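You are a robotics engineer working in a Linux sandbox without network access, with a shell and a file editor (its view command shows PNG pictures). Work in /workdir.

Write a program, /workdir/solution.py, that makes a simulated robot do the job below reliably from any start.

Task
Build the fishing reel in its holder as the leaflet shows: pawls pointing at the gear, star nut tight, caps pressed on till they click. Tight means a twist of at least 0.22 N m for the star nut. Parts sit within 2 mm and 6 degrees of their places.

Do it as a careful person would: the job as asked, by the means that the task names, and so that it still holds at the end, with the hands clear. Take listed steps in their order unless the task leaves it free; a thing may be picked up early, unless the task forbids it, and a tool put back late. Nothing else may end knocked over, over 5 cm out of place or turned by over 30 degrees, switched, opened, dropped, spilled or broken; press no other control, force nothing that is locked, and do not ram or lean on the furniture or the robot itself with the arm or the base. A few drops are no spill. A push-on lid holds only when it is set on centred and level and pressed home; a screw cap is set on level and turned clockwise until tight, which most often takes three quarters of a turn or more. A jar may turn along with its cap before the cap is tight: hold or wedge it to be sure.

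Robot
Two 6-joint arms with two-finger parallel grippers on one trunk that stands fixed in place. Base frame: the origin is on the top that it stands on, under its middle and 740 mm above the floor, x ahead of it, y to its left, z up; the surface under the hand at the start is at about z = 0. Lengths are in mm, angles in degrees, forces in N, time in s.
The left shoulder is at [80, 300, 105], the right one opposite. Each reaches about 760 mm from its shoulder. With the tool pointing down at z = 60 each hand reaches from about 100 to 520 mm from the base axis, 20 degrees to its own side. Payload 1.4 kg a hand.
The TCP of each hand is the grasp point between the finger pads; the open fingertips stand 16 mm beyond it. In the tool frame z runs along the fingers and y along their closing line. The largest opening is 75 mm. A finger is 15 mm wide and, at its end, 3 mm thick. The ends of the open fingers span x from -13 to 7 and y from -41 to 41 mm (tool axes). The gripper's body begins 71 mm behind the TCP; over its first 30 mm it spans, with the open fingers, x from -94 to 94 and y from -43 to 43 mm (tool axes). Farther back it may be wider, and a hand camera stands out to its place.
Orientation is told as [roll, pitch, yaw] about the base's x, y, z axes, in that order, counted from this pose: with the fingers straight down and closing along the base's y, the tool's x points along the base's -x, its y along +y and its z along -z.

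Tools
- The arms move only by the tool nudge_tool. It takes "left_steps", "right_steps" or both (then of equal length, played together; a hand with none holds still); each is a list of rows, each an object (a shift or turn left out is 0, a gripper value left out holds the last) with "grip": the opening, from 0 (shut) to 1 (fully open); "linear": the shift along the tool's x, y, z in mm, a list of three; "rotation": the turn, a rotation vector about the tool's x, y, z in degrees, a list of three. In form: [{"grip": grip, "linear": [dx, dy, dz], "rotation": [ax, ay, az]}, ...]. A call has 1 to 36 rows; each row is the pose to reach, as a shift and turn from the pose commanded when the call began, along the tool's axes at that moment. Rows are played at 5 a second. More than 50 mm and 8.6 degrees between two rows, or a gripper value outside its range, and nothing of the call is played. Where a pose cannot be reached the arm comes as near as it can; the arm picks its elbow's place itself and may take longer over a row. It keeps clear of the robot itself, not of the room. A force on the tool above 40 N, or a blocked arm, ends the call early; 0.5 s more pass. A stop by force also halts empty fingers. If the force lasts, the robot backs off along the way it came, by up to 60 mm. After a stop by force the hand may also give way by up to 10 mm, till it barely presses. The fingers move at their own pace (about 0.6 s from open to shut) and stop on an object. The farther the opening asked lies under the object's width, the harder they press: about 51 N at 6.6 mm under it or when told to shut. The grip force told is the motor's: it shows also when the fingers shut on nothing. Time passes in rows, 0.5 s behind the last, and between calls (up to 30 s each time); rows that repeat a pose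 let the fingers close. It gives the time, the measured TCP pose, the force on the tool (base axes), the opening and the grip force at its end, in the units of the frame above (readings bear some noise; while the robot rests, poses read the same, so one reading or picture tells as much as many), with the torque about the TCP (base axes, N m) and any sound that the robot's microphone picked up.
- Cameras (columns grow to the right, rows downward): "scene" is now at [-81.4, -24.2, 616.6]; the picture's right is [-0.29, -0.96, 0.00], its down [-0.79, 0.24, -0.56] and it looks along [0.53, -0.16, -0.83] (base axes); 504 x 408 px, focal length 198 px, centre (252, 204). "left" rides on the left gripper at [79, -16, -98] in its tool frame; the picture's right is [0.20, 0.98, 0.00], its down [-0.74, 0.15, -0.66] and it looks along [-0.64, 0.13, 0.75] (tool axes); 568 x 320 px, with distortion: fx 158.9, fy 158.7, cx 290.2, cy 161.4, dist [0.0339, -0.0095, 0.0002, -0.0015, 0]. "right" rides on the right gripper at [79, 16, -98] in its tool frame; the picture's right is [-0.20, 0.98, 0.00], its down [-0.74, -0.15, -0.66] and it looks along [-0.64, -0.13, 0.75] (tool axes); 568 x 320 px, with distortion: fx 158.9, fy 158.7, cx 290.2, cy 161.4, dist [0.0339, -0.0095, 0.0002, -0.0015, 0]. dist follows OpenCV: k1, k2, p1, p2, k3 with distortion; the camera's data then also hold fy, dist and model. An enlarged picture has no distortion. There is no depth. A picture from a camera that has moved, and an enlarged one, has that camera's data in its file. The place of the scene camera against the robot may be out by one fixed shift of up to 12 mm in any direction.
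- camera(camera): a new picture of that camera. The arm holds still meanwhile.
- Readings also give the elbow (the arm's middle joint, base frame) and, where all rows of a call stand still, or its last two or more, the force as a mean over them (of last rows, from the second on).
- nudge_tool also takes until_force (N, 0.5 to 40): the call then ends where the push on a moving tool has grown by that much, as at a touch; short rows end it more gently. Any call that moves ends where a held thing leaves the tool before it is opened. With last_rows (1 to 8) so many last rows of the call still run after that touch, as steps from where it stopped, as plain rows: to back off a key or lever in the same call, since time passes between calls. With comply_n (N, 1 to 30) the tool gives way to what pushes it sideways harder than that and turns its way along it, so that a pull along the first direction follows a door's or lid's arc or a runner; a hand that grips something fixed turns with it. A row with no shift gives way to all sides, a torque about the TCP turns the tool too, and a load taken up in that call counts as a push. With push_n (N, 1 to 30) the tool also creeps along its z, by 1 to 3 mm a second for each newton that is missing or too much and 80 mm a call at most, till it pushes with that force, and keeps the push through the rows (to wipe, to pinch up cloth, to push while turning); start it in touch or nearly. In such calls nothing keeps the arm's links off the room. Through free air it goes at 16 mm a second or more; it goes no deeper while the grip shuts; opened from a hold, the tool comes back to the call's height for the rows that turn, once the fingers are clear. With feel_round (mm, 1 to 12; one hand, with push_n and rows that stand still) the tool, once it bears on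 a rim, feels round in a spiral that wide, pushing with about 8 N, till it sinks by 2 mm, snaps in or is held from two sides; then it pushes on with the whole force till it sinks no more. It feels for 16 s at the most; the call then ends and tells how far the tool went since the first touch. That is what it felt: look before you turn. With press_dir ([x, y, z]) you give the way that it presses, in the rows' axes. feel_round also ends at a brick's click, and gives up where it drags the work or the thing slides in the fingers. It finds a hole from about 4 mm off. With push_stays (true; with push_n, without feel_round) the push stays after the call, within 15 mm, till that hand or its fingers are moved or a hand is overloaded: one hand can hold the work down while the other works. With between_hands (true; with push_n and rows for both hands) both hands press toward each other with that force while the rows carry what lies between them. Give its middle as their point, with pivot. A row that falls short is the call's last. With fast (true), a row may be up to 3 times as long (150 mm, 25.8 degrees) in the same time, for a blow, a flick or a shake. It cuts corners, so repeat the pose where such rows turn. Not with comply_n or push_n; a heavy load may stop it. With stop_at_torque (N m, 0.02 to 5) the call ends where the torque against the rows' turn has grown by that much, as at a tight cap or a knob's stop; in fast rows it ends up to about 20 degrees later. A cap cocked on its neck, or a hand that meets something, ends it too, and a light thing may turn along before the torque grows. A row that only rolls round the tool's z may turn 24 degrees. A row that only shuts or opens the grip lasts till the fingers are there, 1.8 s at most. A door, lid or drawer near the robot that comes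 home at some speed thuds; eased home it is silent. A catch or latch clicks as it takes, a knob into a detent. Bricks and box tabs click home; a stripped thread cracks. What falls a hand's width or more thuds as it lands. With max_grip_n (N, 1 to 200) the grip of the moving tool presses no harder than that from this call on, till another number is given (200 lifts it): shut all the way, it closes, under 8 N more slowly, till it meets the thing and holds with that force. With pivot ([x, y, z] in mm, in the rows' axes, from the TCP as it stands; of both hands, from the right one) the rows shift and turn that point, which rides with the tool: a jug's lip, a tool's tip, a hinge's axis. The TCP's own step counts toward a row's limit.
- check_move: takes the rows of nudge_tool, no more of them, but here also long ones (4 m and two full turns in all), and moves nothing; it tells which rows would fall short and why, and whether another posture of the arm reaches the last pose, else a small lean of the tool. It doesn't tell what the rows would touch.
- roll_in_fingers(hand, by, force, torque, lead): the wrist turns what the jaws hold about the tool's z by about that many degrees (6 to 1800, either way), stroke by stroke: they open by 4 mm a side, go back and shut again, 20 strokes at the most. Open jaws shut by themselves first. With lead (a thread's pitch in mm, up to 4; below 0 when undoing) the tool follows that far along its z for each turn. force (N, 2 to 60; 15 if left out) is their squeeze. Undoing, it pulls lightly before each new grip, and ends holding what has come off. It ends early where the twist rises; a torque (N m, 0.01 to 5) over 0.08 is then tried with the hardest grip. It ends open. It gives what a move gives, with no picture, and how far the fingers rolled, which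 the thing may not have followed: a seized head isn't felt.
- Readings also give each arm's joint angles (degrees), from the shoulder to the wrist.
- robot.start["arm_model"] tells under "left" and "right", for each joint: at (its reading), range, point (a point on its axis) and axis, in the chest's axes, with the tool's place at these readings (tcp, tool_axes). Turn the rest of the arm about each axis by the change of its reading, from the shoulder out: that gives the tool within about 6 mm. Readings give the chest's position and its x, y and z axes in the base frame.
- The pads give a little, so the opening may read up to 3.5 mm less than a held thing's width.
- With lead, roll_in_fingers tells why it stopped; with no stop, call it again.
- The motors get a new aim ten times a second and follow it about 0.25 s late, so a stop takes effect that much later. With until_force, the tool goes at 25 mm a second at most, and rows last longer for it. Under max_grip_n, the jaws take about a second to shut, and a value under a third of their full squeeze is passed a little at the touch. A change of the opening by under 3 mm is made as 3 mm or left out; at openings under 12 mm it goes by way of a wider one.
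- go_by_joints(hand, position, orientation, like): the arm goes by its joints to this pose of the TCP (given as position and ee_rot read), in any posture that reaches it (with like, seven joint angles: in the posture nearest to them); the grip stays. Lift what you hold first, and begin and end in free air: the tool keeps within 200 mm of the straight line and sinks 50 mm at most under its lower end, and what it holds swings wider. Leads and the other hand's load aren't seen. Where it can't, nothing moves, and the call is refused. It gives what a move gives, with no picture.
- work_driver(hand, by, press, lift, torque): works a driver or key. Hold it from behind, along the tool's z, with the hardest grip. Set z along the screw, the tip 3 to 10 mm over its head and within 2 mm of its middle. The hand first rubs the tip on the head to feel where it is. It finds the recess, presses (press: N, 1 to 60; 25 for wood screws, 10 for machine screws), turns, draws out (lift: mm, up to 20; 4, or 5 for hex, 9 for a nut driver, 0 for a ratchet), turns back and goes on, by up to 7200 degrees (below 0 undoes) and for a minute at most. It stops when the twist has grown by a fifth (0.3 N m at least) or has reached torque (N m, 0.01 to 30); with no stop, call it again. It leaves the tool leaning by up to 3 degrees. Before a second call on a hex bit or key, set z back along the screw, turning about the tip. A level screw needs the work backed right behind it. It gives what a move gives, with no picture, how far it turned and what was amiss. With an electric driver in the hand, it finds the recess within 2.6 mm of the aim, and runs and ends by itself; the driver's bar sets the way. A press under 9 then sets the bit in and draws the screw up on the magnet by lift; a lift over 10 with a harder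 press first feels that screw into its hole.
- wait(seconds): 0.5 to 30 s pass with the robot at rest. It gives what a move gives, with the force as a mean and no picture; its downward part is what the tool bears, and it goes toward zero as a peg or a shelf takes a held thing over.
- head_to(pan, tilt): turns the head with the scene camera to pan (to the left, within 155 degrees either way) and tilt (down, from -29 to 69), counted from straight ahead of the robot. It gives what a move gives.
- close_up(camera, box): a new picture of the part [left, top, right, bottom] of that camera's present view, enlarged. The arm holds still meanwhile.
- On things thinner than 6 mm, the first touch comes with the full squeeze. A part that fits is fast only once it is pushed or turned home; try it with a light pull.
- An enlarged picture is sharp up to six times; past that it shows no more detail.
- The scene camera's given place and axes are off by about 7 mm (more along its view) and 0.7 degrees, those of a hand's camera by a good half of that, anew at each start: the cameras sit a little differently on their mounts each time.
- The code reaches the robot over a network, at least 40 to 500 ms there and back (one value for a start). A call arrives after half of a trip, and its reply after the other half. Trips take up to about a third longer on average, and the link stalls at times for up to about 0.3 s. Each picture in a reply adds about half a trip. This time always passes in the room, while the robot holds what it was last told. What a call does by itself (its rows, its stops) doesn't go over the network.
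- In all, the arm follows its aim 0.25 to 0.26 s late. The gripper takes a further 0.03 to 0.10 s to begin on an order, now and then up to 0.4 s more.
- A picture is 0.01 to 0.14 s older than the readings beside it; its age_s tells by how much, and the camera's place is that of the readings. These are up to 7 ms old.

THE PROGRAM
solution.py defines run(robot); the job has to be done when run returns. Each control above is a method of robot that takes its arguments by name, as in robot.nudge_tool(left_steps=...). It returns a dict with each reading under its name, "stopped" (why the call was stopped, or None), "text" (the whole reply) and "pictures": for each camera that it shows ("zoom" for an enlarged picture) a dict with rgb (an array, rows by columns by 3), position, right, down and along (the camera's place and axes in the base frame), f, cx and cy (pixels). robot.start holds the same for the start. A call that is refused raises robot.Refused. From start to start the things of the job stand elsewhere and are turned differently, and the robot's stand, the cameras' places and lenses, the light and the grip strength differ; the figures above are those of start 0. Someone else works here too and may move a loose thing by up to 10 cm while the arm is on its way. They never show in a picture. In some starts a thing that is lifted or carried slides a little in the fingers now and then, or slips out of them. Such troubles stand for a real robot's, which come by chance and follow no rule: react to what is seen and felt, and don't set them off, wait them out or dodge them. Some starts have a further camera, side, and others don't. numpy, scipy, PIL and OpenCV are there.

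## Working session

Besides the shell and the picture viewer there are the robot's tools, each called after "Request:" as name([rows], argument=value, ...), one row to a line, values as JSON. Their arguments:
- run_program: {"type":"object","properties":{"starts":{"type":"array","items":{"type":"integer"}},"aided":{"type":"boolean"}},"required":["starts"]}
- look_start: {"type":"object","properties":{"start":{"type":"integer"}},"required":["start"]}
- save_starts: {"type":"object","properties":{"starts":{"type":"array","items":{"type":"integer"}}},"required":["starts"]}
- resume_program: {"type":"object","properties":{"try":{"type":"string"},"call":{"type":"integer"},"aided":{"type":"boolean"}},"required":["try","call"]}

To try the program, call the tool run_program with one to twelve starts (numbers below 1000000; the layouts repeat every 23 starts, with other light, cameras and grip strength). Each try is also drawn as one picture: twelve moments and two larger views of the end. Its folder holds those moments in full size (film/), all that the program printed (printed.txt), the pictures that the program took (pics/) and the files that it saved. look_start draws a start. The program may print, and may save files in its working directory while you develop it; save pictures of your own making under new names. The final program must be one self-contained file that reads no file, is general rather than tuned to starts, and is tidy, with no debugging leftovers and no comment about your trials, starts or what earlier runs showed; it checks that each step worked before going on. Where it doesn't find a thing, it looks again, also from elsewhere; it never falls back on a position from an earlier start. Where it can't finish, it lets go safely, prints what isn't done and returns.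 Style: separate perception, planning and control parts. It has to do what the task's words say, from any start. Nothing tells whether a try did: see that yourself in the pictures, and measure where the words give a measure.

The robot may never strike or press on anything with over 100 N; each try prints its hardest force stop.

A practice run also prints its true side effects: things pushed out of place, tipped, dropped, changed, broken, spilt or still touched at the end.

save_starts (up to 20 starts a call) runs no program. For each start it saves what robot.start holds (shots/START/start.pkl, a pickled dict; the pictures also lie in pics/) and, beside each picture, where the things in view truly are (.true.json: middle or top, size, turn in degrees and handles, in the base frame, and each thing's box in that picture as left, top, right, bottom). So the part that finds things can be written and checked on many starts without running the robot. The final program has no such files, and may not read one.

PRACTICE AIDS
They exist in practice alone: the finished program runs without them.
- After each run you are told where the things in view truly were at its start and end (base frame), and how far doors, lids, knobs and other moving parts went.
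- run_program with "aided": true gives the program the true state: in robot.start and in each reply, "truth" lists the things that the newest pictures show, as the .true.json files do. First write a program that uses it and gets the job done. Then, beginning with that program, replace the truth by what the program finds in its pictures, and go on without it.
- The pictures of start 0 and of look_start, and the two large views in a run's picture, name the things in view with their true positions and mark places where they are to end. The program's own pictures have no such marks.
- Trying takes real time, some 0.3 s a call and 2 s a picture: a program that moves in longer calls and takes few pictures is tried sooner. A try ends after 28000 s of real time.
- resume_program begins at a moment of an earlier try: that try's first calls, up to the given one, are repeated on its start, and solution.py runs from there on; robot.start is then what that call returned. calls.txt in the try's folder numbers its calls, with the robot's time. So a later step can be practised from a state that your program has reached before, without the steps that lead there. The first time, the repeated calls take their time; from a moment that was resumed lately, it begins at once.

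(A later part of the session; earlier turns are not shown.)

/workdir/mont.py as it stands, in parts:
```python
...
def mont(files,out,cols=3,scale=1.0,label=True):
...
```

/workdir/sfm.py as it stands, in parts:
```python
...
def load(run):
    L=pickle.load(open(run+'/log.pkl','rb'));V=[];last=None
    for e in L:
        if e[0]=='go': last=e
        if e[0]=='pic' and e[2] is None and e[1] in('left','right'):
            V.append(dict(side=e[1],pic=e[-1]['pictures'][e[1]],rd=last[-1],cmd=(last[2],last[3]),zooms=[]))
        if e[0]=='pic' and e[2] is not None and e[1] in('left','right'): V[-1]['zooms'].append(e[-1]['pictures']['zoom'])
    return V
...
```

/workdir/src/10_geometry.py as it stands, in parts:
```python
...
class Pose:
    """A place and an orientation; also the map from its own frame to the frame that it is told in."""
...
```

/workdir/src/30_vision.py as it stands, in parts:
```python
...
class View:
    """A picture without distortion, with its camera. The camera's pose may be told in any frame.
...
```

```bash
cd /workdir; cat src/25_parts.py src/30_vision.py
```

```text
# ======================================================================================================
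# The things of the job, and the hand
# ======================================================================================================

SPINDLE_TOP = 98.0
PAWL_PIN, PAWL_PIN_TOP = 35.0, 16.7
GUARD_PINS, GUARD_PIN_TOP = -68.2, 19.7
HANDLE_PIN, HANDLE_PIN_TOP = 41.2, 57.0
HOLDER_TOP = 16.0
REST_TOP = 15.0
FINGERTIP = 16.0


def pin(radius, chamfer, z0, z1, at):
    return Lathe([(radius, z0), (radius, z1 - chamfer), (radius - chamfer, z1)],
                 rings=[(radius - chamfer, z1, 1.5), (radius, z1 - chamfer, 0.4)], at=at, weight=1.8)


def bush(radius, height, bevel, bore, mouth, foot=1.0, printed=()):
    """A plain ring with a bevelled rim and a countersunk bore; foot tells how well its lower edge shows."""
    wall = [(radius, 0), (radius, height - bevel), (radius - bevel, height)]
    hole = [(bore, 0), (bore, height - mouth + bore), (mouth, height)]
    rings = [(radius, 0, foot)] + [(r, z, 1.0) for r, z in wall[1:] + hole[1:]] + [(r, height, 1.5) for r in printed]
    return Shape([Lathe(wall, hole, rings)])


def guide_block(axes, inner, outer, sides, top_inner):
    def level(start, z):
        return [axes @ [r, w, z] for r, w in ((start, sides[0]), (outer, sides[0]), (outer, sides[1]), (start, sides[1]))]
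    return [Block(level(inner, HOLDER_TOP), level(inner, 22), show="sides bottom"),
            Block(level(inner, 22), level(top_inner, 28), show="top sides")]


def holder_shape():
    solids = [Block.box(-78, 78, -83.1, 92.3, 0, HOLDER_TOP)]
    for direction in (35, 145, 215, 325):
        solids += guide_block(rot_z(direction), 60.0, 70.3, (-7.7, 7.7), 63.5)
    for sign in (-1, 1):
        solids += guide_block(np.diag([sign, 1, 1]), 8.7, 19.4, (63.9, 74.3), 11.6)
    return Shape(solids)


def plate_shape():
    dish = Lathe([(60, 0), (60, 15.2)], [(56.65, 5.5), (56.65, 15.2)],
                 [(60, 0, 1), (60, 15.2, 1), (56.65, 15.2, 0.6), (56.65, 5.5, 0.3)])
    spindle = Lathe([(6, 5.5), (6, 72.7), (5, 72.7), (5, 97), (4, SPINDLE_TOP)], weight=1.5,
                    rings=[(9.05, 6.8, 1), (5, 72.7, 0.7), (5, 97, 0.5), (4, SPINDLE_TOP, 1.5)])
    pins = [pin(3.0, 1.0, 5.5, PAWL_PIN_TOP, (s * PAWL_PIN, 0)) for s in (-1, 1)]
    pins += [pin(3.45, 1.35, 4.6, GUARD_PIN_TOP, (s * 18, GUARD_PINS)) for s in (-1, 1)]
    lug, stem = Block.box(-25.7, 25.7, -76.9, -54, 0, 4.6), Block.box(-7, 7, 58, 81, 0, 12.2)
    return Shape([dish, spindle, lug, stem, Bar(-34, 34, 81, 84.6, 0, 15, 1.6, 0.7)] + pins)


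def spool_shape():
    body = Lathe([(54, 0), (54, 3), (46, 3), (46, 20.5), (54, 20.5), (54, 23.65), (17.9, 23.65), (17.9, 36)],
                 [(6.4, 0), (6.4, 27.7), (12.5, 27.7), (12.5, 34.8), (13.7, 36)],
                 [(54, 0, 1), (54, 23.65, 1), (17.9, 23.65, 0.5), (17.6, 36, 1.5), (13.7, 36, 1.5),
                  (12.5, 27.7, 0.7), (6.4, 27.7, 1)])
    pins = [pin(3.95, 1.3, 23.65, HANDLE_PIN_TOP, (s * HANDLE_PIN, 0)) for s in (-1, 1)]
    dots = [Lathe([], at=38.24 * heading(a), rings=[(4.85, 23.65, 0.7)]) for a in (45, 90, 135, 225, 270, 315)]
    return Shape([body] + pins + dots)


def guard_shape():
    legs = [Lathe([(7, 0), (7, 15.6), (4.45, 15.6), (4.45, 32.4)], rings=[(7, 0, 0.5), (7, 15.6, 1)], at=(s * 18, 0))
            for s in (-1, 1)]
    return Shape([Bar(-22.8, 22.8, -5.9, 5.9, 32.3, 41, 1.65, 1.5)] + legs)


def pawl_shape():
    def teardrop(radius, z):
        start = math.degrees(math.acos(radius / 15.2))
        return [(15.2, 0, z)] + [radius * heading(a) + z * UP for a in np.linspace(start, 360 - start, 15)]
    return Shape([Block(teardrop(7.4, 0), teardrop(7.4, 9), show="top"), Lines(teardrop(7.6, 0), True, 0.4),
                  Lathe([], rings=[(3.87, 9, 1), (3.3, 8.4, 0.6)])])


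def gear_shape():
    teeth = np.array([(16.2 if k % 2 else 18.5) * heading(11.25 * k) for k in range(32)])
    return Shape([Lines(teeth + 8.3 * UP, True), Lines(teeth, True, 0.6),
                  Lathe([(16.2, 0), (16.2, 8.3)], [(6.2, 0), (6.2, 8.3)], weight=0),
                  Lathe([(10, 8.3), (10, 9)], [(6.2, 8.3), (6.5, 9)], [(6.5, 9, 1.5), (6.15, 8.5, 1), (10, 9, 0.2)])])


def nut_shape():
    arm = np.array([(9, -4.4, 0), (20.3, -2.35, 0), (22, 0, 0), (20.3, 2.35, 0), (9, 4.4, 0)])
    hub = Lathe([(10.7, 0), (10.7, 11)], [(5.5, 0), (5.5, 11)], [(5.5, 11, 2), (10.7, 11, 0.4), (10.7, 0, 0.5)])
    return Shape([hub] + [Block.prism((arm @ rot_z(60 * k).T)[:, :2], 1.5, 10.5, show="top bottom") for k in range(6)])


def washer_shape():
    return Shape([Lathe([(17, 0), (17, 3)], [(6.6, 0), (6.6, 3)], [(17, 3, 1), (17, 0, 0.5), (6.6, 3, 1.5), (6.6, 0, 0.7)])])


def cap_shape(radius):
    return Shape([Lathe([(radius, 0), (radius, 13)], rings=[(radius, 0, 1)], rounded=radius / 2)])


def rest_shape():
    return Shape([Block.box(-30, 30, -25, 25, 0, 5), Block.box(-6.8, 6.8, -25, 25, 5, REST_TOP)])


def finger_solids(gap):
    """Both fingers in the tool's frame: wedges with a flat side toward the camera."""
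    levels = [(FINGERTIP, -6.2, 6.4, 2.5), (-12.2, -26.2, 7.2, 7.05), (-45, -49.5, 7.6, 20.4), (-71, -68, 12, 30)]
    solids = []
    for sign in (-1, 1):
        rings = [[(x, sign * (gap / 2 + y), z) for x, y in ((far, 0), (near, 0), (near, thick), (far, thick))]
                 for z, far, near, thick in levels]
        solids += [Block(a, b, weight=0) for a, b in zip(rings, rings[1:])]
        solids += [Lines([rings[2][2], rings[1][2], rings[0][2], rings[0][1], rings[0][0], rings[1][0], rings[2][0]])]
    return solids


@functools.lru_cache(maxsize=64)
def hand_shape(gap):
    half = max(45.0, gap / 2 + 32)
    return Shape(finger_solids(gap) + [Block.box(-94, 14, -half, half, -104, -71, weight=0)])

# ======================================================================================================
# Perception: pictures, and fitting shapes to the edges in them
# ======================================================================================================

EDGE_BINS = 8


class View:
    """A picture without distortion, with its camera. The camera's pose may be told in any frame.

    The blockers are shapes with poses that stand in the way, such as the fingers.
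    """

    def __init__(self, rgb, f, centre, pose, blockers=(), filled=None):
        self.rgb, self.f, self.centre, self.pose = rgb, f, np.array(centre, float), pose
        self.size = np.array(rgb.shape[1::-1])
        self.blockers = list(blockers)
        self.filled = np.ones(rgb.shape[:2], bool) if filled is None else filled
        self._tones = self._grain = self._edge_maps = None

    @staticmethod
    def stitched(pictures, pose, blockers=()):
        """One view from enlarged pictures that were taken from one place with the same enlargement."""
        f = float(pictures[0]["f"])
        centres = np.array([(p["cx"], p["cy"]) for p in pictures], float) - 0.5
        centre = centres[0] + np.ceil(centres.max(0) - centres[0])
        tile = np.array(pictures[0]["rgb"].shape[1::-1])
        width, height = np.ceil((centre - centres).max(0)).astype(int) + tile
        rgb, filled = np.zeros((height, width, 3), np.uint8), np.zeros((height, width), bool)
        for picture, own in list(zip(pictures, centres))[::-1]:
            corner = np.floor(centre - own + 1e-6).astype(int)
            shift = np.hstack([np.eye(2), (centre - own - corner)[:, None]])
            area = np.s_[corner[1]:corner[1] + tile[1], corner[0]:corner[0] + tile[0]]
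            rgb[area] = cv2.warpAffine(picture["rgb"], shift, tuple(map(int, tile)), flags=cv2.INTER_CUBIC,
                                       borderMode=cv2.BORDER_REPLICATE)
            filled[area] = True
        return View(rgb, f, centre, pose, blockers, filled)

    def around(self, points, margin, finest=None):
        """The part of the view that shows some points with a margin (mm), at most so many pixels to the mm."""
        pixels, scale = self.project(points), self.scale(np.mean(points, 0))
        low = np.clip(pixels.min(0) - margin * scale - 8, 0, self.size - 16).astype(int)
        high = np.clip(pixels.max(0) + margin * scale + 8, low + 16, self.size).astype(int)
        area = np.s_[low[1]:high[1], low[0]:high[0]]
        part = View(self.rgb[area], self.f, self.centre - low, self.pose, self.blockers, self.filled[area])
        return part.shrunk(finest / scale) if finest and finest < 0.8 * scale else part

    def shrunk(self, factor):
        rgb, filled = (cv2.resize(a, None, fx=factor, fy=factor, interpolation=cv2.INTER_AREA)
                       for a in (self.rgb, self.filled.astype(np.float32)))
        return View(rgb, self.f * factor, (self.centre + 0.5) * factor - 0.5, self.pose, self.blockers, filled > 0.99)

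    def moved(self, by):
        """The same view, told in another frame."""
        view = copy.copy(self)
        view.pose, view.blockers = by @ self.pose, [(shape, by @ pose) for shape, pose in self.blockers]
        return view

    def sample(self, image, pixels):
        at = np.clip(np.round(pixels), 0, self.size - 1).astype(int)
        return image[at[..., 1], at[..., 0]]

    def project(self, points):
        local = (np.asarray(points, float) - self.pose.p) @ self.pose.R
        return self.f * local[..., :2] / np.maximum(local[..., 2:], 1.0) + self.centre

    def rays(self, pixels):
        plane = (np.asarray(pixels, float) - self.centre) / self.f
        return unit(np.concatenate([plane, np.ones(plane.shape[:-1] + (1,))], -1)) @ self.pose.R.T

    def on_plane(self, pixels, z):
        rays = self.rays(pixels)
        return self.pose.p + rays * (z - self.pose.p[2]) / np.minimum(rays[..., 2:], -1e-3)

    def scale(self, point):
        """Pixels to the millimetre at a point."""
        return self.f / max(float((point - self.pose.p) @ self.pose.R[:, 2]), 1.0)

    def contains(self, pixels, margin=0):
        return np.all((pixels >= margin) & (pixels <= self.size - 1 - margin), -1) & self.sample(self.filled, pixels)

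    @property
    def tones(self):
        """The picture with its dark tones spread, so that edges count alike in light and shade."""
        if self._tones is None:
            self._tones = cv2.GaussianBlur(np.sqrt(self.rgb.astype(np.float32) + 12) * 16, (0, 0), 0.7)
        return self._tones

    @property
    def grain(self):
        if self._grain is None:
            steps = np.linalg.norm(self.tones[::3, 2::3] - self.tones[::3, :-2:3], axis=2)[self.filled[::3, 2::3]]
            self._grain = float(np.median(steps)) / 2 if steps.size else 1.0
        return self._grain

    @property
    def edge_maps(self):
        """For each edge direction, how clearly an edge of that direction runs through each pixel."""
        if self._edge_maps is None:
            smooth = cv2.GaussianBlur(self.tones, (0, 0), 0.8)
            gx, gy = (cv2.Sobel(smooth, cv2.CV_32F, dx, 1 - dx, scale=0.125) for dx in (1, 0))
            xx, xy, yy = (gx * gx).sum(2), (gx * gy).sum(2), (gy * gy).sum(2)
            strength = (xx + yy) / (xx + yy + (2.5 + self.grain) ** 2)
            across = 0.5 * np.arctan2(2 * xy, xx - yy)
            self._edge_maps = [(strength * np.cos(across - k * math.pi / EDGE_BINS) ** 8).astype(np.float32)
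                               for k in range(EDGE_BINS)]
        return self._edge_maps

    def outline(self, shape, pose, spacing=5.0, others=()):
        """The edges of a shape that this view shows: points, pixels, normals in the picture, weights."""
        scale = self.scale(pose.p + pose.axis * shape.height / 2)
        eye = pose.inverse()(self.pose.p)
        points, tangents, weights = shape.edges(eye, spacing / scale)
        placed = pose(points)
        keep = np.flatnonzero(self.contains(self.project(placed), 3))
        keep = keep[~shape.hides(points[keep], eye)]
        for other, other_pose in list(others) + self.blockers:
            back = other_pose.inverse()
            keep = keep[~other.hides(back(placed[keep]), back(self.pose.p))]
        placed = placed[keep]
        pixels = self.project(placed)
        along = (self.project(placed + 0.05 * tangents[keep] @ pose.R.T) - pixels) / (0.05 * scale)
        seen_length = np.minimum(np.linalg.norm(along, axis=1), 1.0)
        return placed, pixels, unit(along)[:, ::-1] * [1, -1], weights[keep] * seen_length

    def edge_peaks(self, pixels, normals, reach, count=4):
        """Along each normal, where the clearest edges lie and how clear they are (0 to 1)."""
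        steps = np.arange(-reach - 2, reach + 2.01, 0.5)
        line = pixels[:, None] + steps[:, None] * normals[:, None]
        sideways = normals[:, None, ::-1] * [1, -1]
        profiles = [cv2.remap(self.tones, (line + k * sideways).astype(np.float32), None, cv2.INTER_LINEAR,
                              borderMode=cv2.BORDER_REPLICATE) for k in (-2, -1, 0, 1, 2)]
        profile = np.mean(profiles, 0)
        slope = np.linalg.norm(profile[:, 4:] - profile[:, :-4], axis=2) / 2
        crosswise = np.linalg.norm(profiles[4] - profiles[0], axis=2)[:, 3:-3] / 4
        before, here, after = slope[:, :-2], slope[:, 1:-1], slope[:, 2:]
        floor = 1.5 + 0.8 * self.grain
        clear = here ** 2 / (here ** 2 + floor ** 2 + (2 * crosswise) ** 2) * here / (here + 0.5 * floor)
        clear = np.where((here > before) & (here >= after), clear, 0)
        place = steps[3:-3] + 0.25 * (before - after) / np.minimum(before - 2 * here + after, -1e-6)
        best = np.argsort(-clear, 1)[:, :count]
        clear = np.take_along_axis(clear, best, 1)
        return np.where(clear > 0, np.take_along_axis(place, best, 1), 0), clear


def camera_pose(picture):
    u, _, v = np.linalg.svd(np.array([picture["right"], picture["down"], picture["along"]], float).T)
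    return Pose(picture["position"], u @ v)


def match_edges(offsets, clear, moved, width):
    """For each outline point the edge that suits it best: how far off it is, and how well it suits."""
    miss = offsets - moved[:, None]
    suits = clear * np.exp(-0.5 * (miss / width) ** 2)
    best = suits.argmax(1)[:, None]
    return np.take_along_axis(miss, best, 1)[:, 0], np.take_along_axis(suits, best, 1)[:, 0]


class Doubt:
    """How far a pose may be off what is expected: shifts and turns along the given axes, about a point."""

    def __init__(self, shift, turn, axes=None, about=(0, 0, 0)):
        spread = np.concatenate([np.broadcast_to(shift, 3), np.broadcast_to(turn, 3)]).astype(float)
        frame = np.kron(np.eye(2), np.eye(3) if axes is None else axes)
        self.information = frame @ np.diag(1 / spread ** 2) @ frame.T
        self.about = np.array(about, float)


class Fit:
    def __init__(self, pose, score, count, information=None):
        self.pose, self.score, self.count, self.information = pose, score, count, information


def refine(views, shape, pose, expected, doubt, others=(), widths=(3.0, 1.6, 1.0), spacing=5.0):
    """Moves a pose till the shape's outline lies on the edges in the views."""
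    score, total, information = 0.0, 0.0, doubt.information
    for width in widths:
        pivot = pose(doubt.about)
        rows, offsets, clear, weights = [], [], [], []
        for view in views:
            points, pixels, normals, weight = view.outline(shape, pose, spacing, others)
            if len(points) < 4:
                continue
            shift = np.stack([((view.project(points + 0.01 * e) - pixels) * normals).sum(1) / 0.01
                              for e in np.eye(3)], 1)
            rows.append(np.hstack([shift, np.radians(np.cross(points - pivot, shift))]))
            found = view.edge_peaks(pixels, normals, math.ceil(2.5 * width + 1))
            offsets.append(found[0])
            clear.append(found[1])
            weights.append(weight)
        if not rows:
            return Fit(pose, 0.0, 0.0, doubt.information)
        rows, offsets, clear, weights = map(np.concatenate, (rows, offsets, clear, weights))
        off = np.concatenate([pivot - expected(doubt.about), rotation_vector(pose.R @ expected.R.T)])
        trust = min(1.0, 25.0 / weights.sum()) / (0.5 * width) ** 2
        step = np.zeros(6)
        for _ in range(8):
            miss, suits = match_edges(offsets, clear, rows @ step, width)
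            weighted = rows.T * (weights * suits * trust)
            information = weighted @ rows + doubt.information
            step += np.linalg.solve(information, weighted @ miss - doubt.information @ (off + step))
        total = float(weights.sum())
        score = float(weights @ match_edges(offsets, clear, rows @ step, width)[1]) / total
        pose = pose.turned(rotation(step[3:]), pivot).shifted(step[:3])
    return Fit(pose, score, total, information)


def slide_search(view, shape, poses, reach, others=(), keep=3, slack=2.0, in_plane=True):
    """Slides each pose's outline over the picture, by up to reach mm, and returns the best places."""
    scale = view.scale(poses[0].p)
    stride = max(1, int(slack))
    span = int(reach * scale / stride) + 1
    pad = span * stride
    maps = [cv2.copyMakeBorder(cv2.GaussianBlur(m, (0, 0), slack * 0.6), pad, pad, pad, pad,
                               cv2.BORDER_CONSTANT, value=0.05) for m in view.edge_maps]
    spacing = max(4.0, shape.radius * scale / 10)
    found = []
    for pose in poses:
        _, pixels, normals, weights = view.outline(shape, pose, spacing, others)
        if len(pixels) < 6:
            continue
        bins = np.round(np.arctan2(normals[:, 1], normals[:, 0]) / math.pi * EDGE_BINS).astype(int) % EDGE_BINS
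        votes = np.zeros((2 * span + 1, 2 * span + 1), np.float32)
        for (u, v), k, weight in zip(np.round(pixels).astype(int), bins, weights):
            votes += np.float32(weight) * maps[k][v:v + 2 * pad + 1:stride, u:u + 2 * pad + 1:stride]
        votes /= weights.sum()
        tops = np.argwhere(votes == cv2.dilate(votes, np.ones((5, 5), np.uint8)))
        middle = pose.p + pose.axis * shape.height / 2
        for row, column in sorted(tops, key=lambda t: -votes[t[0], t[1]])[:keep]:
            ray = view.rays(view.project(middle) + (np.array([column, row]) - span) * stride)
            depth = (middle[2] - view.pose.p[2]) / min(ray[2], -1e-3) if in_plane else norm(middle - view.pose.p)
            found.append((float(votes[row, column]), pose.shifted(view.pose.p + depth * ray - middle)))
    found.sort(key=lambda item: -item[0])
    return [pose for _, pose in found[:keep]]
```

```bash
cd /workdir; cat src/35_cameras.py src/50_kinematics.py dev/x0.py exp/e7.py lab.py mont.py mk.sh
```

```text
# ======================================================================================================
# Perception: taking pictures
# ======================================================================================================


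class Camera:
    """Takes enlarged pictures of wanted places and joins them into one view."""

    def __init__(self, robot, name):
        self.robot, self.name = robot, name
        picture = robot.start["pictures"][name]
        self.f, self.centre = float(picture["f"]), np.array([picture["cx"], picture["cy"]], float)
        self.size = np.array(picture["rgb"].shape[1::-1], float)
        self.bend = picture.get("dist", (0.0, 0.0))[:2]
        self.told = camera_pose(picture)

    def pixels(self, pose, points):
        """Where points lie in the plain picture; those out of sight are left out."""
        local = pose.inverse()(np.atleast_2d(points))
        plane = local[:, :2] / np.maximum(local[:, 2:], 1e-3)
        spread = np.minimum((plane ** 2).sum(1, keepdims=True), 4.0)
        pixels = self.f * plane * (1 + self.bend[0] * spread + self.bend[1] * spread ** 2) + self.centre
        return pixels[(local[:, 2] > 1) & np.all((pixels > 0) & (pixels < self.size), 1)]

    def boxes(self, pixels, zoom):
        """Boxes of one enlargement that together cover some pixels."""
        tile = self.size / zoom
        low, high = pixels.min(0), pixels.max(0)
        counts = np.maximum(np.ceil((high - low - 0.07 * tile) / (0.93 * tile)), 1).astype(int)
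        first = (low + high - tile - (counts - 1) * 0.93 * tile) / 2
        boxes = []
        for index in itertools.product(range(counts[0]), range(counts[1])):
            corner = np.clip(first + 0.93 * tile * index, 0, self.size - tile)
            if np.all((pixels >= corner) & (pixels <= corner + tile), 1).any():
                boxes.append([float(v) for v in (*corner, *(corner + tile))])
        return boxes

    def take(self, pose, points, zoom):
        """Enlarged pictures that show the points, from a camera that is at about this pose."""
        pixels = self.pixels(pose, points)
        boxes = self.boxes(pixels, zoom) if len(pixels) else []
        return [self.robot.close_up(camera=self.name, box=box)["pictures"]["zoom"] for box in boxes]

# ======================================================================================================
# Planning: the arm's kinematics
# ======================================================================================================

SIDES = ("left", "right")
SHOULDER_OUT, UPPER_ARM, FOREARM, FOREARM_BEND, WRIST_LINK = 20.0, 264.0, 252.24, 13.76, 74.0
WRIST_TO_TCP = np.array([44.0, 0.0, 166.4])
LOWEST_JOINTS = np.array([-148.0, -88.0, 2.0, -88.0, -88.0, -118.0])
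HIGHEST_JOINTS = np.array([148.0, 118.0, 175.0, 88.0, 88.0, 118.0])


def tool_axes(direction, lean=0.0, roll=0.0):
    """Fingers down with the camera looking along a compass direction, then leant that way, then rolled."""
    return rot_z(direction) @ rot_y(-lean) @ rot_z(roll) @ TOOL_DOWN


class Linkage:
    """One arm. Its joints: turn, shoulder, elbow, wrist pitch, wrist swing, wrist roll."""

    def __init__(self, side):
        self.side = side
        self.sign = 1 if side == "left" else -1
        self.base = np.array([60.0, 300.0 * self.sign, 105.0])

    def chain(self, q):
        """The shoulder, elbow, pitch and wrist points, and the tool's pose."""
        turn = rot_z(q[0])
        shoulder = self.base + SHOULDER_OUT * turn[:, 0]
        elbow = shoulder + UPPER_ARM * turn @ rot_y(q[1])[:, 2]
        pitch = elbow + FOREARM * turn @ rot_y(q[1] + q[2] - FOREARM_BEND)[:, 2]
        link = turn @ rot_y(q[1] + q[2] + q[3])
        wrist = pitch + WRIST_LINK * link[:, 2]
        axes = link @ rot_x(-q[4]) @ rot_z(q[5])
        return shoulder, elbow, pitch, wrist, Pose(wrist + axes @ WRIST_TO_TCP, axes)

    def tool(self, q):
        return self.chain(q)[4]

    def solve(self, pose):
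        """Joint angles for a pose, and by how much the arm is too short for it."""
        wrist = pose.p - pose.R @ WRIST_TO_TCP - self.base
        turn = bearing_of(wrist)
        axes = rot_z(-turn) @ pose.R
        swing = math.degrees(math.asin(np.clip(axes[1, 2], -1, 1)))
        slope = math.degrees(math.atan2(axes[0, 2], axes[2, 2])) % 360
        link = rot_y(slope)
        roll = bearing_of(rot_x(swing) @ link.T @ axes[:, 0])
        out = math.hypot(wrist[0], wrist[1]) - SHOULDER_OUT - WRIST_LINK * link[0, 2]
        up = wrist[2] - WRIST_LINK * link[2, 2]
        span = math.hypot(out, up)
        bend = math.acos(np.clip((span ** 2 - UPPER_ARM ** 2 - FOREARM ** 2) / (2 * UPPER_ARM * FOREARM), -1, 1))
        shoulder = math.degrees(math.atan2(out, up)
                                - math.atan2(FOREARM * math.sin(bend), UPPER_ARM + FOREARM * math.cos(bend)))
        elbow = math.degrees(bend) + FOREARM_BEND
        return np.array([turn, shoulder, elbow, slope - shoulder - elbow, swing, roll]), span - UPPER_ARM - FOREARM

    def joints(self, pose, margin=1.0):
        """Joint angles for a pose, or None where it is nearer to a limit than the margin."""
        q, short = self.solve(pose)
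        inside = np.all(q > LOWEST_JOINTS + margin) and np.all(q < HIGHEST_JOINTS - margin)
        return q if inside and short < -margin else None

    def jacobian(self, q):
        """The tool's shift (m) and turn (rad) for a radian of each joint."""
        shoulder, elbow, pitch, wrist, tool = self.chain(q)
        across = heading(q[0] + 90)
        swing = -rot_z(q[0]) @ rot_y(q[1] + q[2] + q[3])[:, 0]
        axes = np.array([UP, across, across, across, swing, tool.axis])
        points = np.array([self.base, shoulder, elbow, pitch, wrist, wrist])
        return np.vstack([np.cross(axes, tool.p - points).T / 1000, axes.T])

    def reach_to(self, point):
        return norm(flat(point - self.base))

    def direction_to(self, point):
        return bearing_of(point - self.base)
import pickle,time
LOG=[]
def save(): pickle.dump(LOG,open('log.pkl','wb'))
np.set_printoptions(precision=2,suppress=True,linewidth=170)
def read_pose(r,s):
    e=r[s+'_ee_rot'];return Pose(r[s+'_position'],rot_z(e[2])@rot_y(e[1])@rot_x(e[0])@TOOL_DOWN)
class XArm:
    def __init__(s,robot,side):
        s.r=robot;s.side=side;s.k=Linkage(side);s.take(robot.start);s.aim=s.pose
        s.mount=s.pose.inverse()@camera_pose(robot.start['pictures'][side]);s.pic=robot.start['pictures'][side]
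    def take(s,r): s.last=r;s.pose=read_pose(r,s.side);s.q=s.k.solve(s.pose)[0];s.F=np.array(r.get(s.side+'_mean force',r[s.side+'_force']))
    def play(s,poses,grip=None,**kw):
        for i in range(0,len(poses),36):
            ch=poses[i:i+36];b=s.aim.inverse()
            rows=[dict(linear=(b@p).p.tolist(),rotation=rotation_vector((b@p).R).tolist()) for p in ch]
            if grip is not None: rows[0]['grip']=grip
            s.take(s.r.nudge_tool(**{s.side+'_steps':rows},**kw));s.aim=ch[-1]
            if s.last['stopped'] or 'out of reach' in s.last['text'] or 'would meet' in s.last['text']:
                print('!!',s.last['text'].split('\n')[0][:300],s.last['stopped']);s.aim=s.pose;return False
        return True
    def jp(s,q0,q1,step=45,astep=8):
        for n in range(1,300):
            P=[s.k.tool(q0+(q1-q0)*k/n) for k in range(n+1)]
            if all(norm(a.p-b.p)<step and a.turn_to(b)<astep for a,b in zip(P,P[1:])): return P[1:]
    def jgo(s,q,hold=1,step=45,**kw):
        if isinstance(q,Pose): q=s.k.solve(q)[0]
        P=s.jp(s.k.solve(s.aim)[0],np.array(q,float),step);return s.play(P+[P[-1]]*hold,**kw)
    def line(s,p,step=10,hold=0,**kw):
        n=max(1,math.ceil(norm(p.p-s.aim.p)/step),math.ceil(p.turn_to(s.aim)/7));return s.play([s.aim.toward(p,k/n) for k in list(range(1,n+1))+[n]*hold],**kw)
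    def zoom(s,P,z,tag=None):
        c=(s.pose@s.mount).inverse()(P);u,v=159*c[:2]/c[2]+[290,161];a,b=284/z,160/z;u=np.clip(u,a,568-a);v=np.clip(v,b,320-b)
        r=s.r.close_up(camera=s.side,box=[float(x) for x in(u-a,v-b,u+a,v+b)]);p=dict(r['pictures']['zoom'])
        LOG.append(dict(tag=tag,side=s.side,pic=p,tool=(s.pose.p,s.pose.R),gap=s.last[s.side+'_finger_gap'],truth=r.get('truth')));return p
def keep(tag,pics,**kw):
    if not pics: return
    v=View.stitched(pics,camera_pose(pics[0]))
    LOG.append(dict(tag=tag,png=cv2.imencode('.jpg',v.rgb[:,:,::-1],[1,97,cv2.IMWRITE_JPEG_SAMPLING_FACTOR,cv2.IMWRITE_JPEG_SAMPLING_FACTOR_444])[1],filled=cv2.imencode('.png',v.filled.astype('u1'))[1],f=v.f,centre=v.centre,pose=(v.pose.p,v.pose.R),n=len(pics),fs=[p['f'] for p in pics],**kw))
def run(robot):
    A={s:XArm(robot,s) for s in SIDES};C={c:Camera(robot,c) for c in robot.start['pictures']}
    G=np.array([(x,y,0) for x in range(-160,880,20) for y in range(-1000,1001,20)],float)
    G=G[np.minimum(*[np.hypot(G[:,0]-60,G[:,1]-y) for y in(300,-300)])<800];G=G[(G[:,0]>-40)|(abs(G[:,1])<300)]
    TR={}
    def tr():
        for c in C:
            for t in (robot.camera(camera=c).get('truth') or []): TR[t['name'],tuple(t['centre'])]=t
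    def hand(a,tag,P,z): keep(tag,C[a.side].take(a.pose@a.mount,P,z),side=a.side,tool=(a.pose.p,a.pose.R),gap=a.last[a.side+'_finger_gap'])
    def station(a,d,r=200,z=205,lean=26): return Pose(a.k.base*[1,1,0]+r*heading(d*a.k.sign)+z*UP,tool_axes(d*a.k.sign,lean))
    for s,a in A.items():
        a.line(Pose(a.aim.p*[1,1,0]+[0,0,max(a.aim.p[2],175)],rot_y(-20)@a.aim.R),step=30)
        for i,d in enumerate((-20,-70,-105,25,70)):
            a.jgo(station(a,d,200 if d>-100 else 150))
            if i==0: hand(a,'fingers',a.pose([[0,-50,20],[0,50,20],[0,-50,-40],[0,50,-40]]),2.0)
            hand(a,'station',G[np.hypot(*(G-a.k.base)[:,:2].T)<800],4)
            for t in (robot.camera(camera=s).get('truth') or []): TR[t['name'],tuple(t['centre'])]=t
    if 'head pan, tilt' in robot.start:
        for pan in(-30,30):
            robot.head_to(pan=pan,tilt=60);r=robot.camera(camera='scene')
            for t in (r.get('truth') or []): TR[t['name'],tuple(t['centre'])]=t
            keep('head',C['scene'].take(camera_pose(r['pictures']['scene']),G[G[:,1]*np.sign(pan)>-120],4))
    else: keep('fixed',C['scene'].take(C['scene'].told,G,6))
    if 'side' in C: keep('side',C['side'].take(C['side'].told,G,6))
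    tr();LOG.append(dict(tag='truth',things=list(TR.values())))
    print(len(TR),[e.get('n') for e in LOG]);save()
import glob,pickle,sys,time,json,os
for _f in sorted(glob.glob('/workdir/src/*.py')):
    if _f.split('/')[-1][:2]<os.environ.get('UPTO','99'): exec(compile(open(_f).read(),_f,'exec'))
from mont import mont
np.set_printoptions(precision=2,suppress=True,linewidth=160)
def draw(view,shape,pose,others=(),gain=1.0,up=1,im=None,col=(0,255,255),spacing=5):
    if im is None:
        im=(255*(view.rgb[:,:,::-1]/255.)**(1/gain)).astype('u1').copy()
        if up!=1: im=cv2.resize(im,None,fx=up,fy=up,interpolation=cv2.INTER_CUBIC)
    for u,v in view.outline(shape,pose,spacing,others)[1]:
        cv2.circle(im,(int(((u+.5)*up-.5)*16),int(((v+.5)*up-.5)*16)),8,col,-1,cv2.LINE_AA,4)
    return im
def tagged(run):
    L=pickle.load(open(run+'/log.pkl','rb'));out=[]
    for e in L:
        if e[0]=='go': rd=e[-1];side=e[1]
        if e[0]=='tag': out.append(dict(name=e[1],P=e[2],rd=rd,side=side,pics=[],run=run))
        if e[0]=='pic' and e[2] is not None and out: out[-1]['pics'].append(e[-1]['pictures']['zoom'])
    return out
def toolpose(r,s):
    e=r[s+'_ee_rot'];return Pose(r[s+'_position'],rot_z(e[2])@rot_y(e[1])@rot_x(e[0])@TOOL_DOWN)
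def undist(p,z=2):
    K=np.array([[p['f'],0,p['cx']-.5],[0,p['fy'],p['cy']-.5],[0,0,1]]);K2=np.array([[p['f']*z,0,283.5],[0,p['f']*z,119.5],[0,0,1]])
    m=cv2.initUndistortRectifyMap(K,np.array(p['dist'],float),None,K2,(568,320),cv2.CV_32FC1)
    return dict(p,rgb=cv2.remap(p['rgb'],*m,cv2.INTER_CUBIC),f=p['f']*z,cx=284,cy=120)
NAMES={'reel back plate':'plate','check pawl':'pawl','ratchet gear':'gear','ball bearing':'bearing','line spool':'spool','cork washer':'washer','pressure plate':'pplate','spacer sleeve':'sleeve','reel handle':'handle','line guard':'guard','star nut':'star','spindle cap':'scap','handle cap':'hcap'}
def truth(s):
    th={}
    for f in glob.glob(f'/workdir/shots/{s}/pics/*.true.json'):
        for t in json.load(open(f))['things']: th[(t['name'],tuple(t['centre']))]=t
    return list(th.values())
import sys,cv2,numpy as np
def mont(files,out,cols=3,scale=1.0,label=True):
    ims=[cv2.imread(f) if isinstance(f,str) else f for f in files]
    h=max(i.shape[0] for i in ims);w=max(i.shape[1] for i in ims)
    rows=(len(ims)+cols-1)//cols
    M=np.zeros((rows*h,cols*w,3),np.uint8)
    for k,i in enumerate(ims):
        i=i.copy()
        if label and isinstance(files[k],str):
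            cv2.putText(i,files[k].split('/')[-1][:-4] if label is True else files[k],(3,12),0,0.45,(0,255,255),1)
        M[(k//cols)*h:(k//cols)*h+i.shape[0],(k%cols)*w:(k%cols)*w+i.shape[1]]=i
    if scale!=1: M=cv2.resize(M,None,fx=scale,fy=scale,interpolation=cv2.INTER_AREA if scale<1 else cv2.INTER_CUBIC)
    cv2.imwrite(out,M)
if __name__=='__main__':
    mont(sys.argv[4:],sys.argv[1],int(sys.argv[2]),float(sys.argv[3]))
#!/bin/bash
# mk.sh [exp files...] : build solution.py from src + extras
cd /workdir; cat src/*.py "$@" > solution.py; python3 -c "compile(open('solution.py').read(),'s','exec')"; wc -l solution.py
```

```bash
cd /workdir; cat >> lab.py <<'EOF'
def unpack(e):
    rgb=cv2.imdecode(e['png'],1)[:,:,::-1].copy()
    return View(rgb,e['f'],e['centre'],Pose(*e['pose']),(),cv2.imdecode(e['filled'],0)>0)
def loadlog(run): return pickle.load(open(run+'/log.pkl','rb'))
EOF
cat > t20.py <<'EOF'
from lab import *
L=loadlog('runs/012_start0')
ims=[]
for e in L:
    if 'png' in e:
        v=unpack(e);print(e['tag'],v.size,e['n'],round(v.f),v.pose.p)
        if e['tag']=='station' and e['side']=='right': ims.append(cv2.resize(v.rgb[:,:,::-1],None,fx=.45,fy=.45,interpolation=cv2.INTER_AREA))
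mont(ims,'v/a.png',2)
ims=[cv2.resize(unpack(e).rgb[:,:,::-1],None,fx=.45,fy=.45,interpolation=cv2.INTER_AREA) for e in L if e['tag']=='head']
mont(ims,'v/b.png',2)
for t in L[-1]['things']: print(t['name'],t['centre'],t['size'])
EOF
python3 t20.py
```

```text
fingers [568 319] 1 319 [137.  251.9 258.9]
station [2251  803] 15 551 [137.  251.9 258.9]
station [2061  801] 12 630 [ 73.8 211.3 258. ]
station [1597  810] 9 648 [ 34.4 265.7 259.1]
station [2251  807] 15 551 [142.7 320.2 257.7]
station [1926  788] 12 551 [104.1 373.8 257.6]
fingers [568 319] 1 319 [ 139.9 -255.   258.9]
station [2249  800] 15 551 [ 139.9 -255.   258.9]
station [2102  802] 12 551 [  73.2 -216.1  257.5]
station [1886  806] 12 551 [  33.9 -265.6  258.8]
station [2251  808] 15 551 [ 144.5 -321.9  256.6]
station [1889  792] 12 645 [ 105.2 -373.6  257.3]
head [1442 1167] 8 791 [-93.6 -38.4 611. ]
head [1442 1167] 8 791 [-93.6  38.2 611. ]
reel back plate [184.0, -76.0, 49.0] [120.0, 162.0, 98.0]
check pawl [107.0, 82.0, 5.0] [22.0, 15.0, 9.0]
check pawl [315.0, 48.0, 5.0] [22.0, 15.0, 9.0]
ratchet gear [70.0, 152.0, 5.0] [37.0, 37.0, 9.0]
ball bearing [520.0, -95.0, 4.0] [24.0, 24.0, 8.0]
line spool [628.0, -484.0, 29.0] [108.0, 108.0, 57.0]
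ball bearing [349.0, -14.0, 4.0] [24.0, 24.0, 8.0]
cork washer [633.0, -281.0, 17.0] [34.0, 34.0, 3.0]
pressure plate [353.0, -442.0, 4.0] [34.0, 34.0, 8.0]
spacer sleeve [815.0, -326.0, 6.0] [20.0, 20.0, 12.0]
reel handle [764.0, -285.0, 13.0] [18.0, 18.0, 25.0]
reel handle [571.0, -165.0, 13.0] [18.0, 18.0, 25.0]
line guard [391.0, -70.0, 21.0] [50.0, 14.0, 41.0]
star nut [455.0, -388.0, 6.0] [44.0, 38.0, 11.0]
spindle cap [687.0, -345.0, 7.0] [19.0, 19.0, 13.0]
handle cap [256.0, 100.0, 7.0] [16.0, 16.0, 13.0]
handle cap [493.0, -63.0, 7.0] [16.0, 16.0, 13.0]
sea line box [354.0, 354.0, 55.0] [220.0, 110.0, 110.0]
washer rest [633.0, -281.0, 8.0] [60.0, 50.0, 15.0]
```

View /workdir/v/a.png

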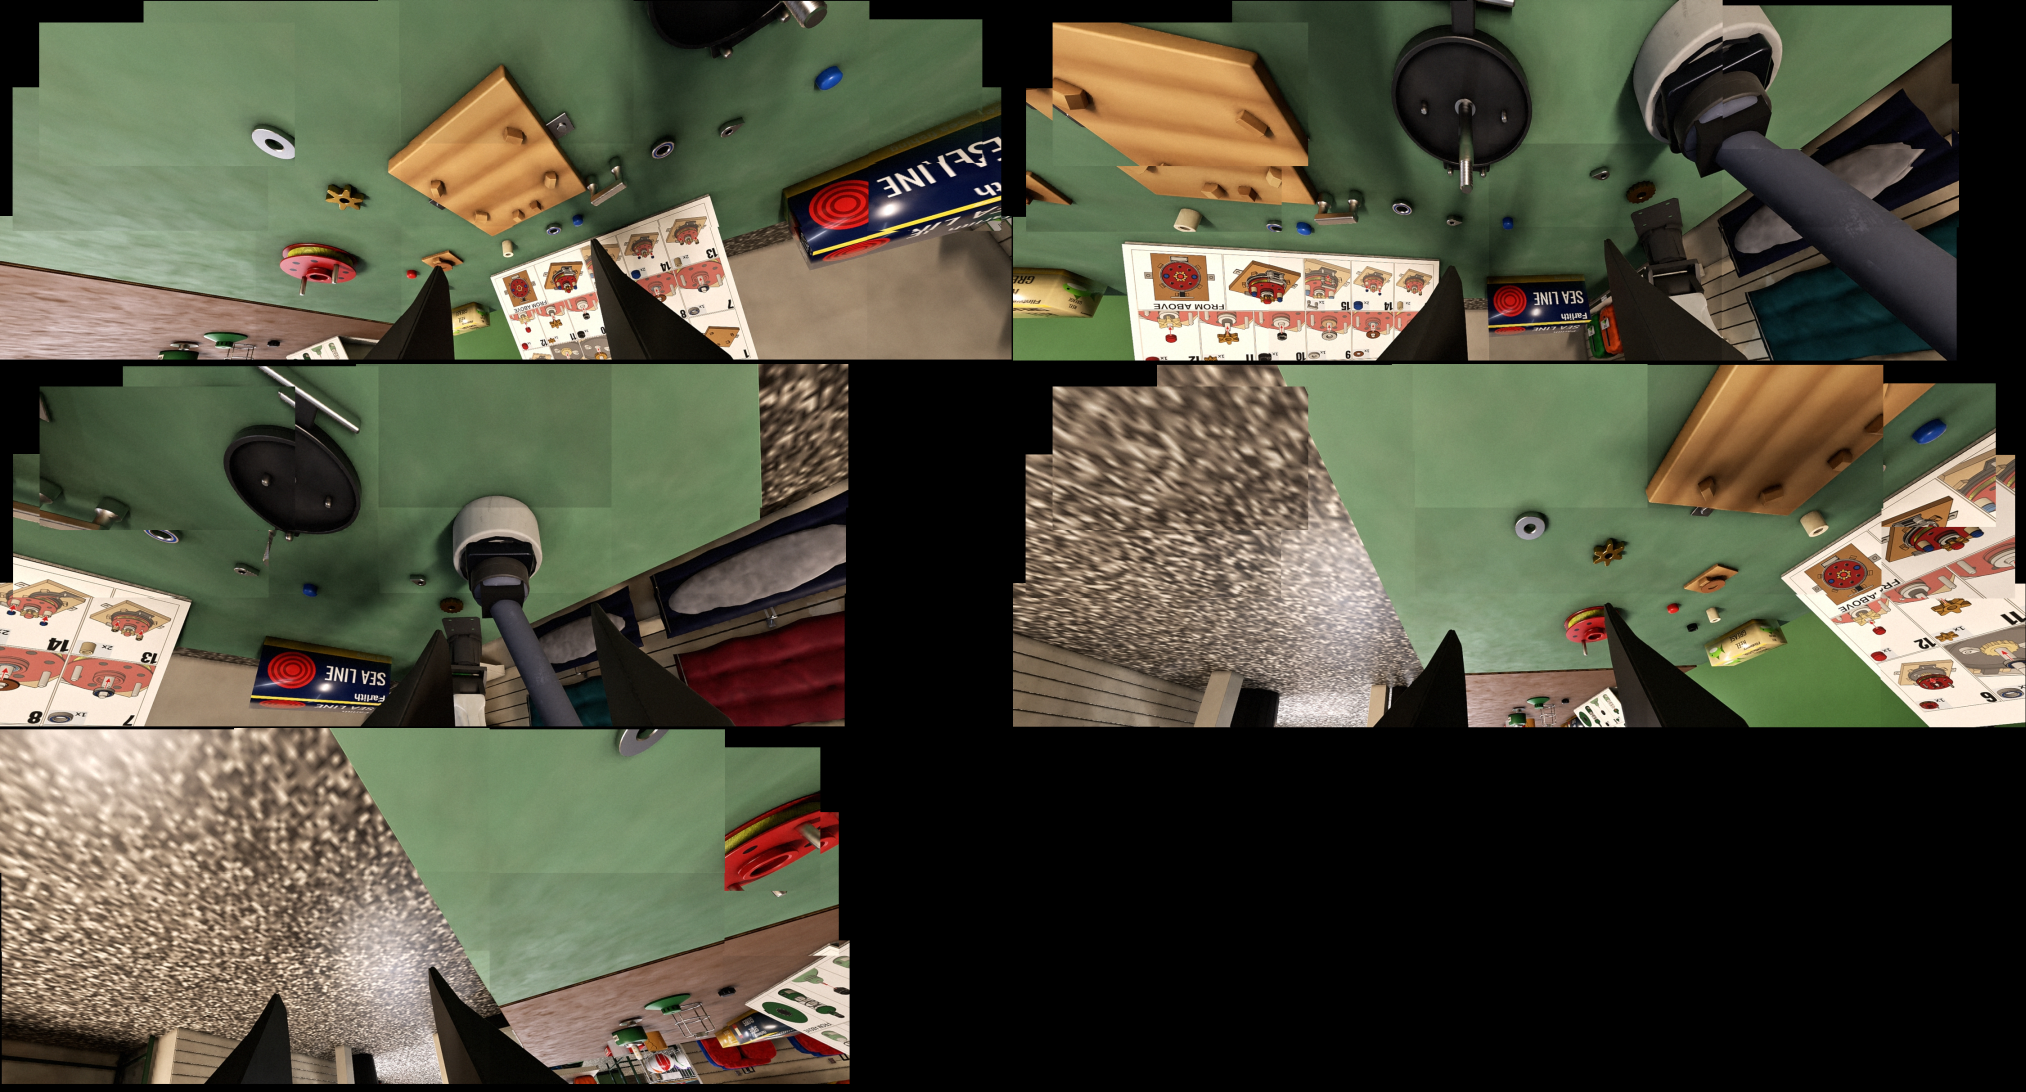

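View /workdir/v/b.png

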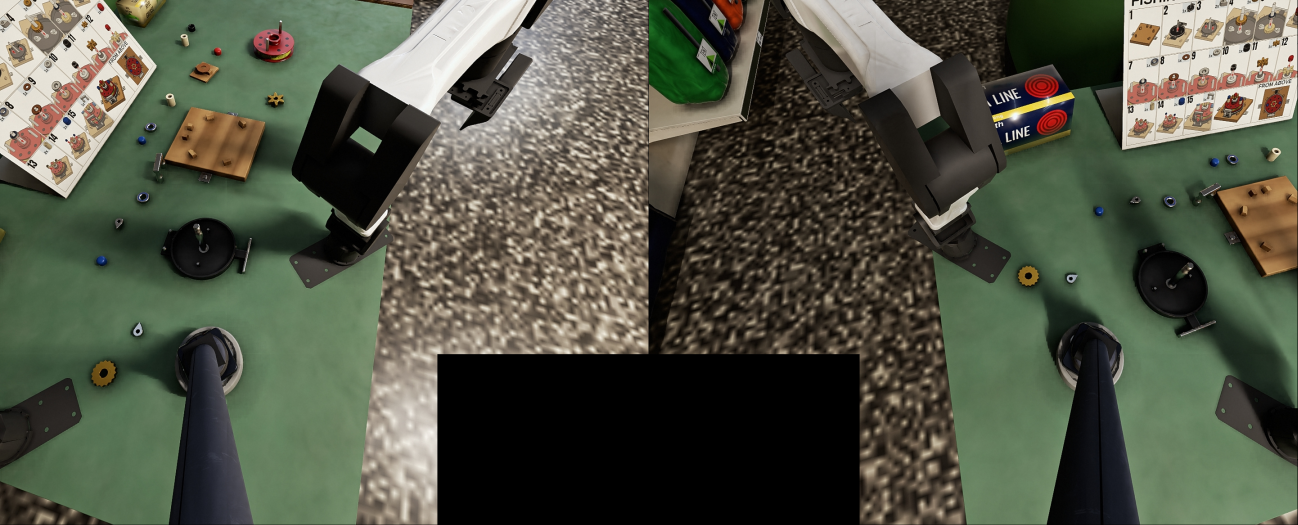

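```bash
cd /workdir; cat > t20.py <<'EOF'
from lab import *
ims=[]
for s in (3,4,15,2,5,9,13):
  L=loadlog(f'runs/012_start{s}')
  for e in L:
    if e['tag'] in('fixed','side'):
        v=unpack(e);print(s,e['tag'],v.size,e['n'],round(v.f),v.pose.p,set(e['fs']))
        k=min(660/v.size[0],480/v.size[1])
        ims.append(cv2.resize(v.rgb[:,:,::-1],None,fx=k,fy=k,interpolation=cv2.INTER_AREA))
mont(ims,'v/a.png',3)
L=loadlog('runs/012_start0');print(np.round(L[1]['fs']))
EOF
python3 t20.py
```

```text
3 fixed [1442 1423] 11 1279 [-172.8  609.7 1357.5] {1279.2}
3 side [2105 1291] 8 2522 [-275.1 1339.4 1483.3] {2521.6, 2523.1, 2524.9}
4 fixed [1442 1440] 11 1428 [ 523.3 1070.9 1501. ] {1428.3}
4 side [2105  897] 6 2105 [2582.4 -749.7 1568.8] {2104.7, 2103.2}
15 fixed [2295 1167] 14 1343 [-545.5 -130.4 1425. ] {1343.2}
15 side [2105  896] 6 3823 [-1672.5 -2545.6  1430.5] {3826.1, 3823.4}
2 side [2106  896] 6 1566 [1442.4   61.5 1456.8] {1566.5, 1567.6}
[551. 611. 640. 646. 642. 639. 644. 641. 635. 644. 640. 636. 560. 609. 634.]
```

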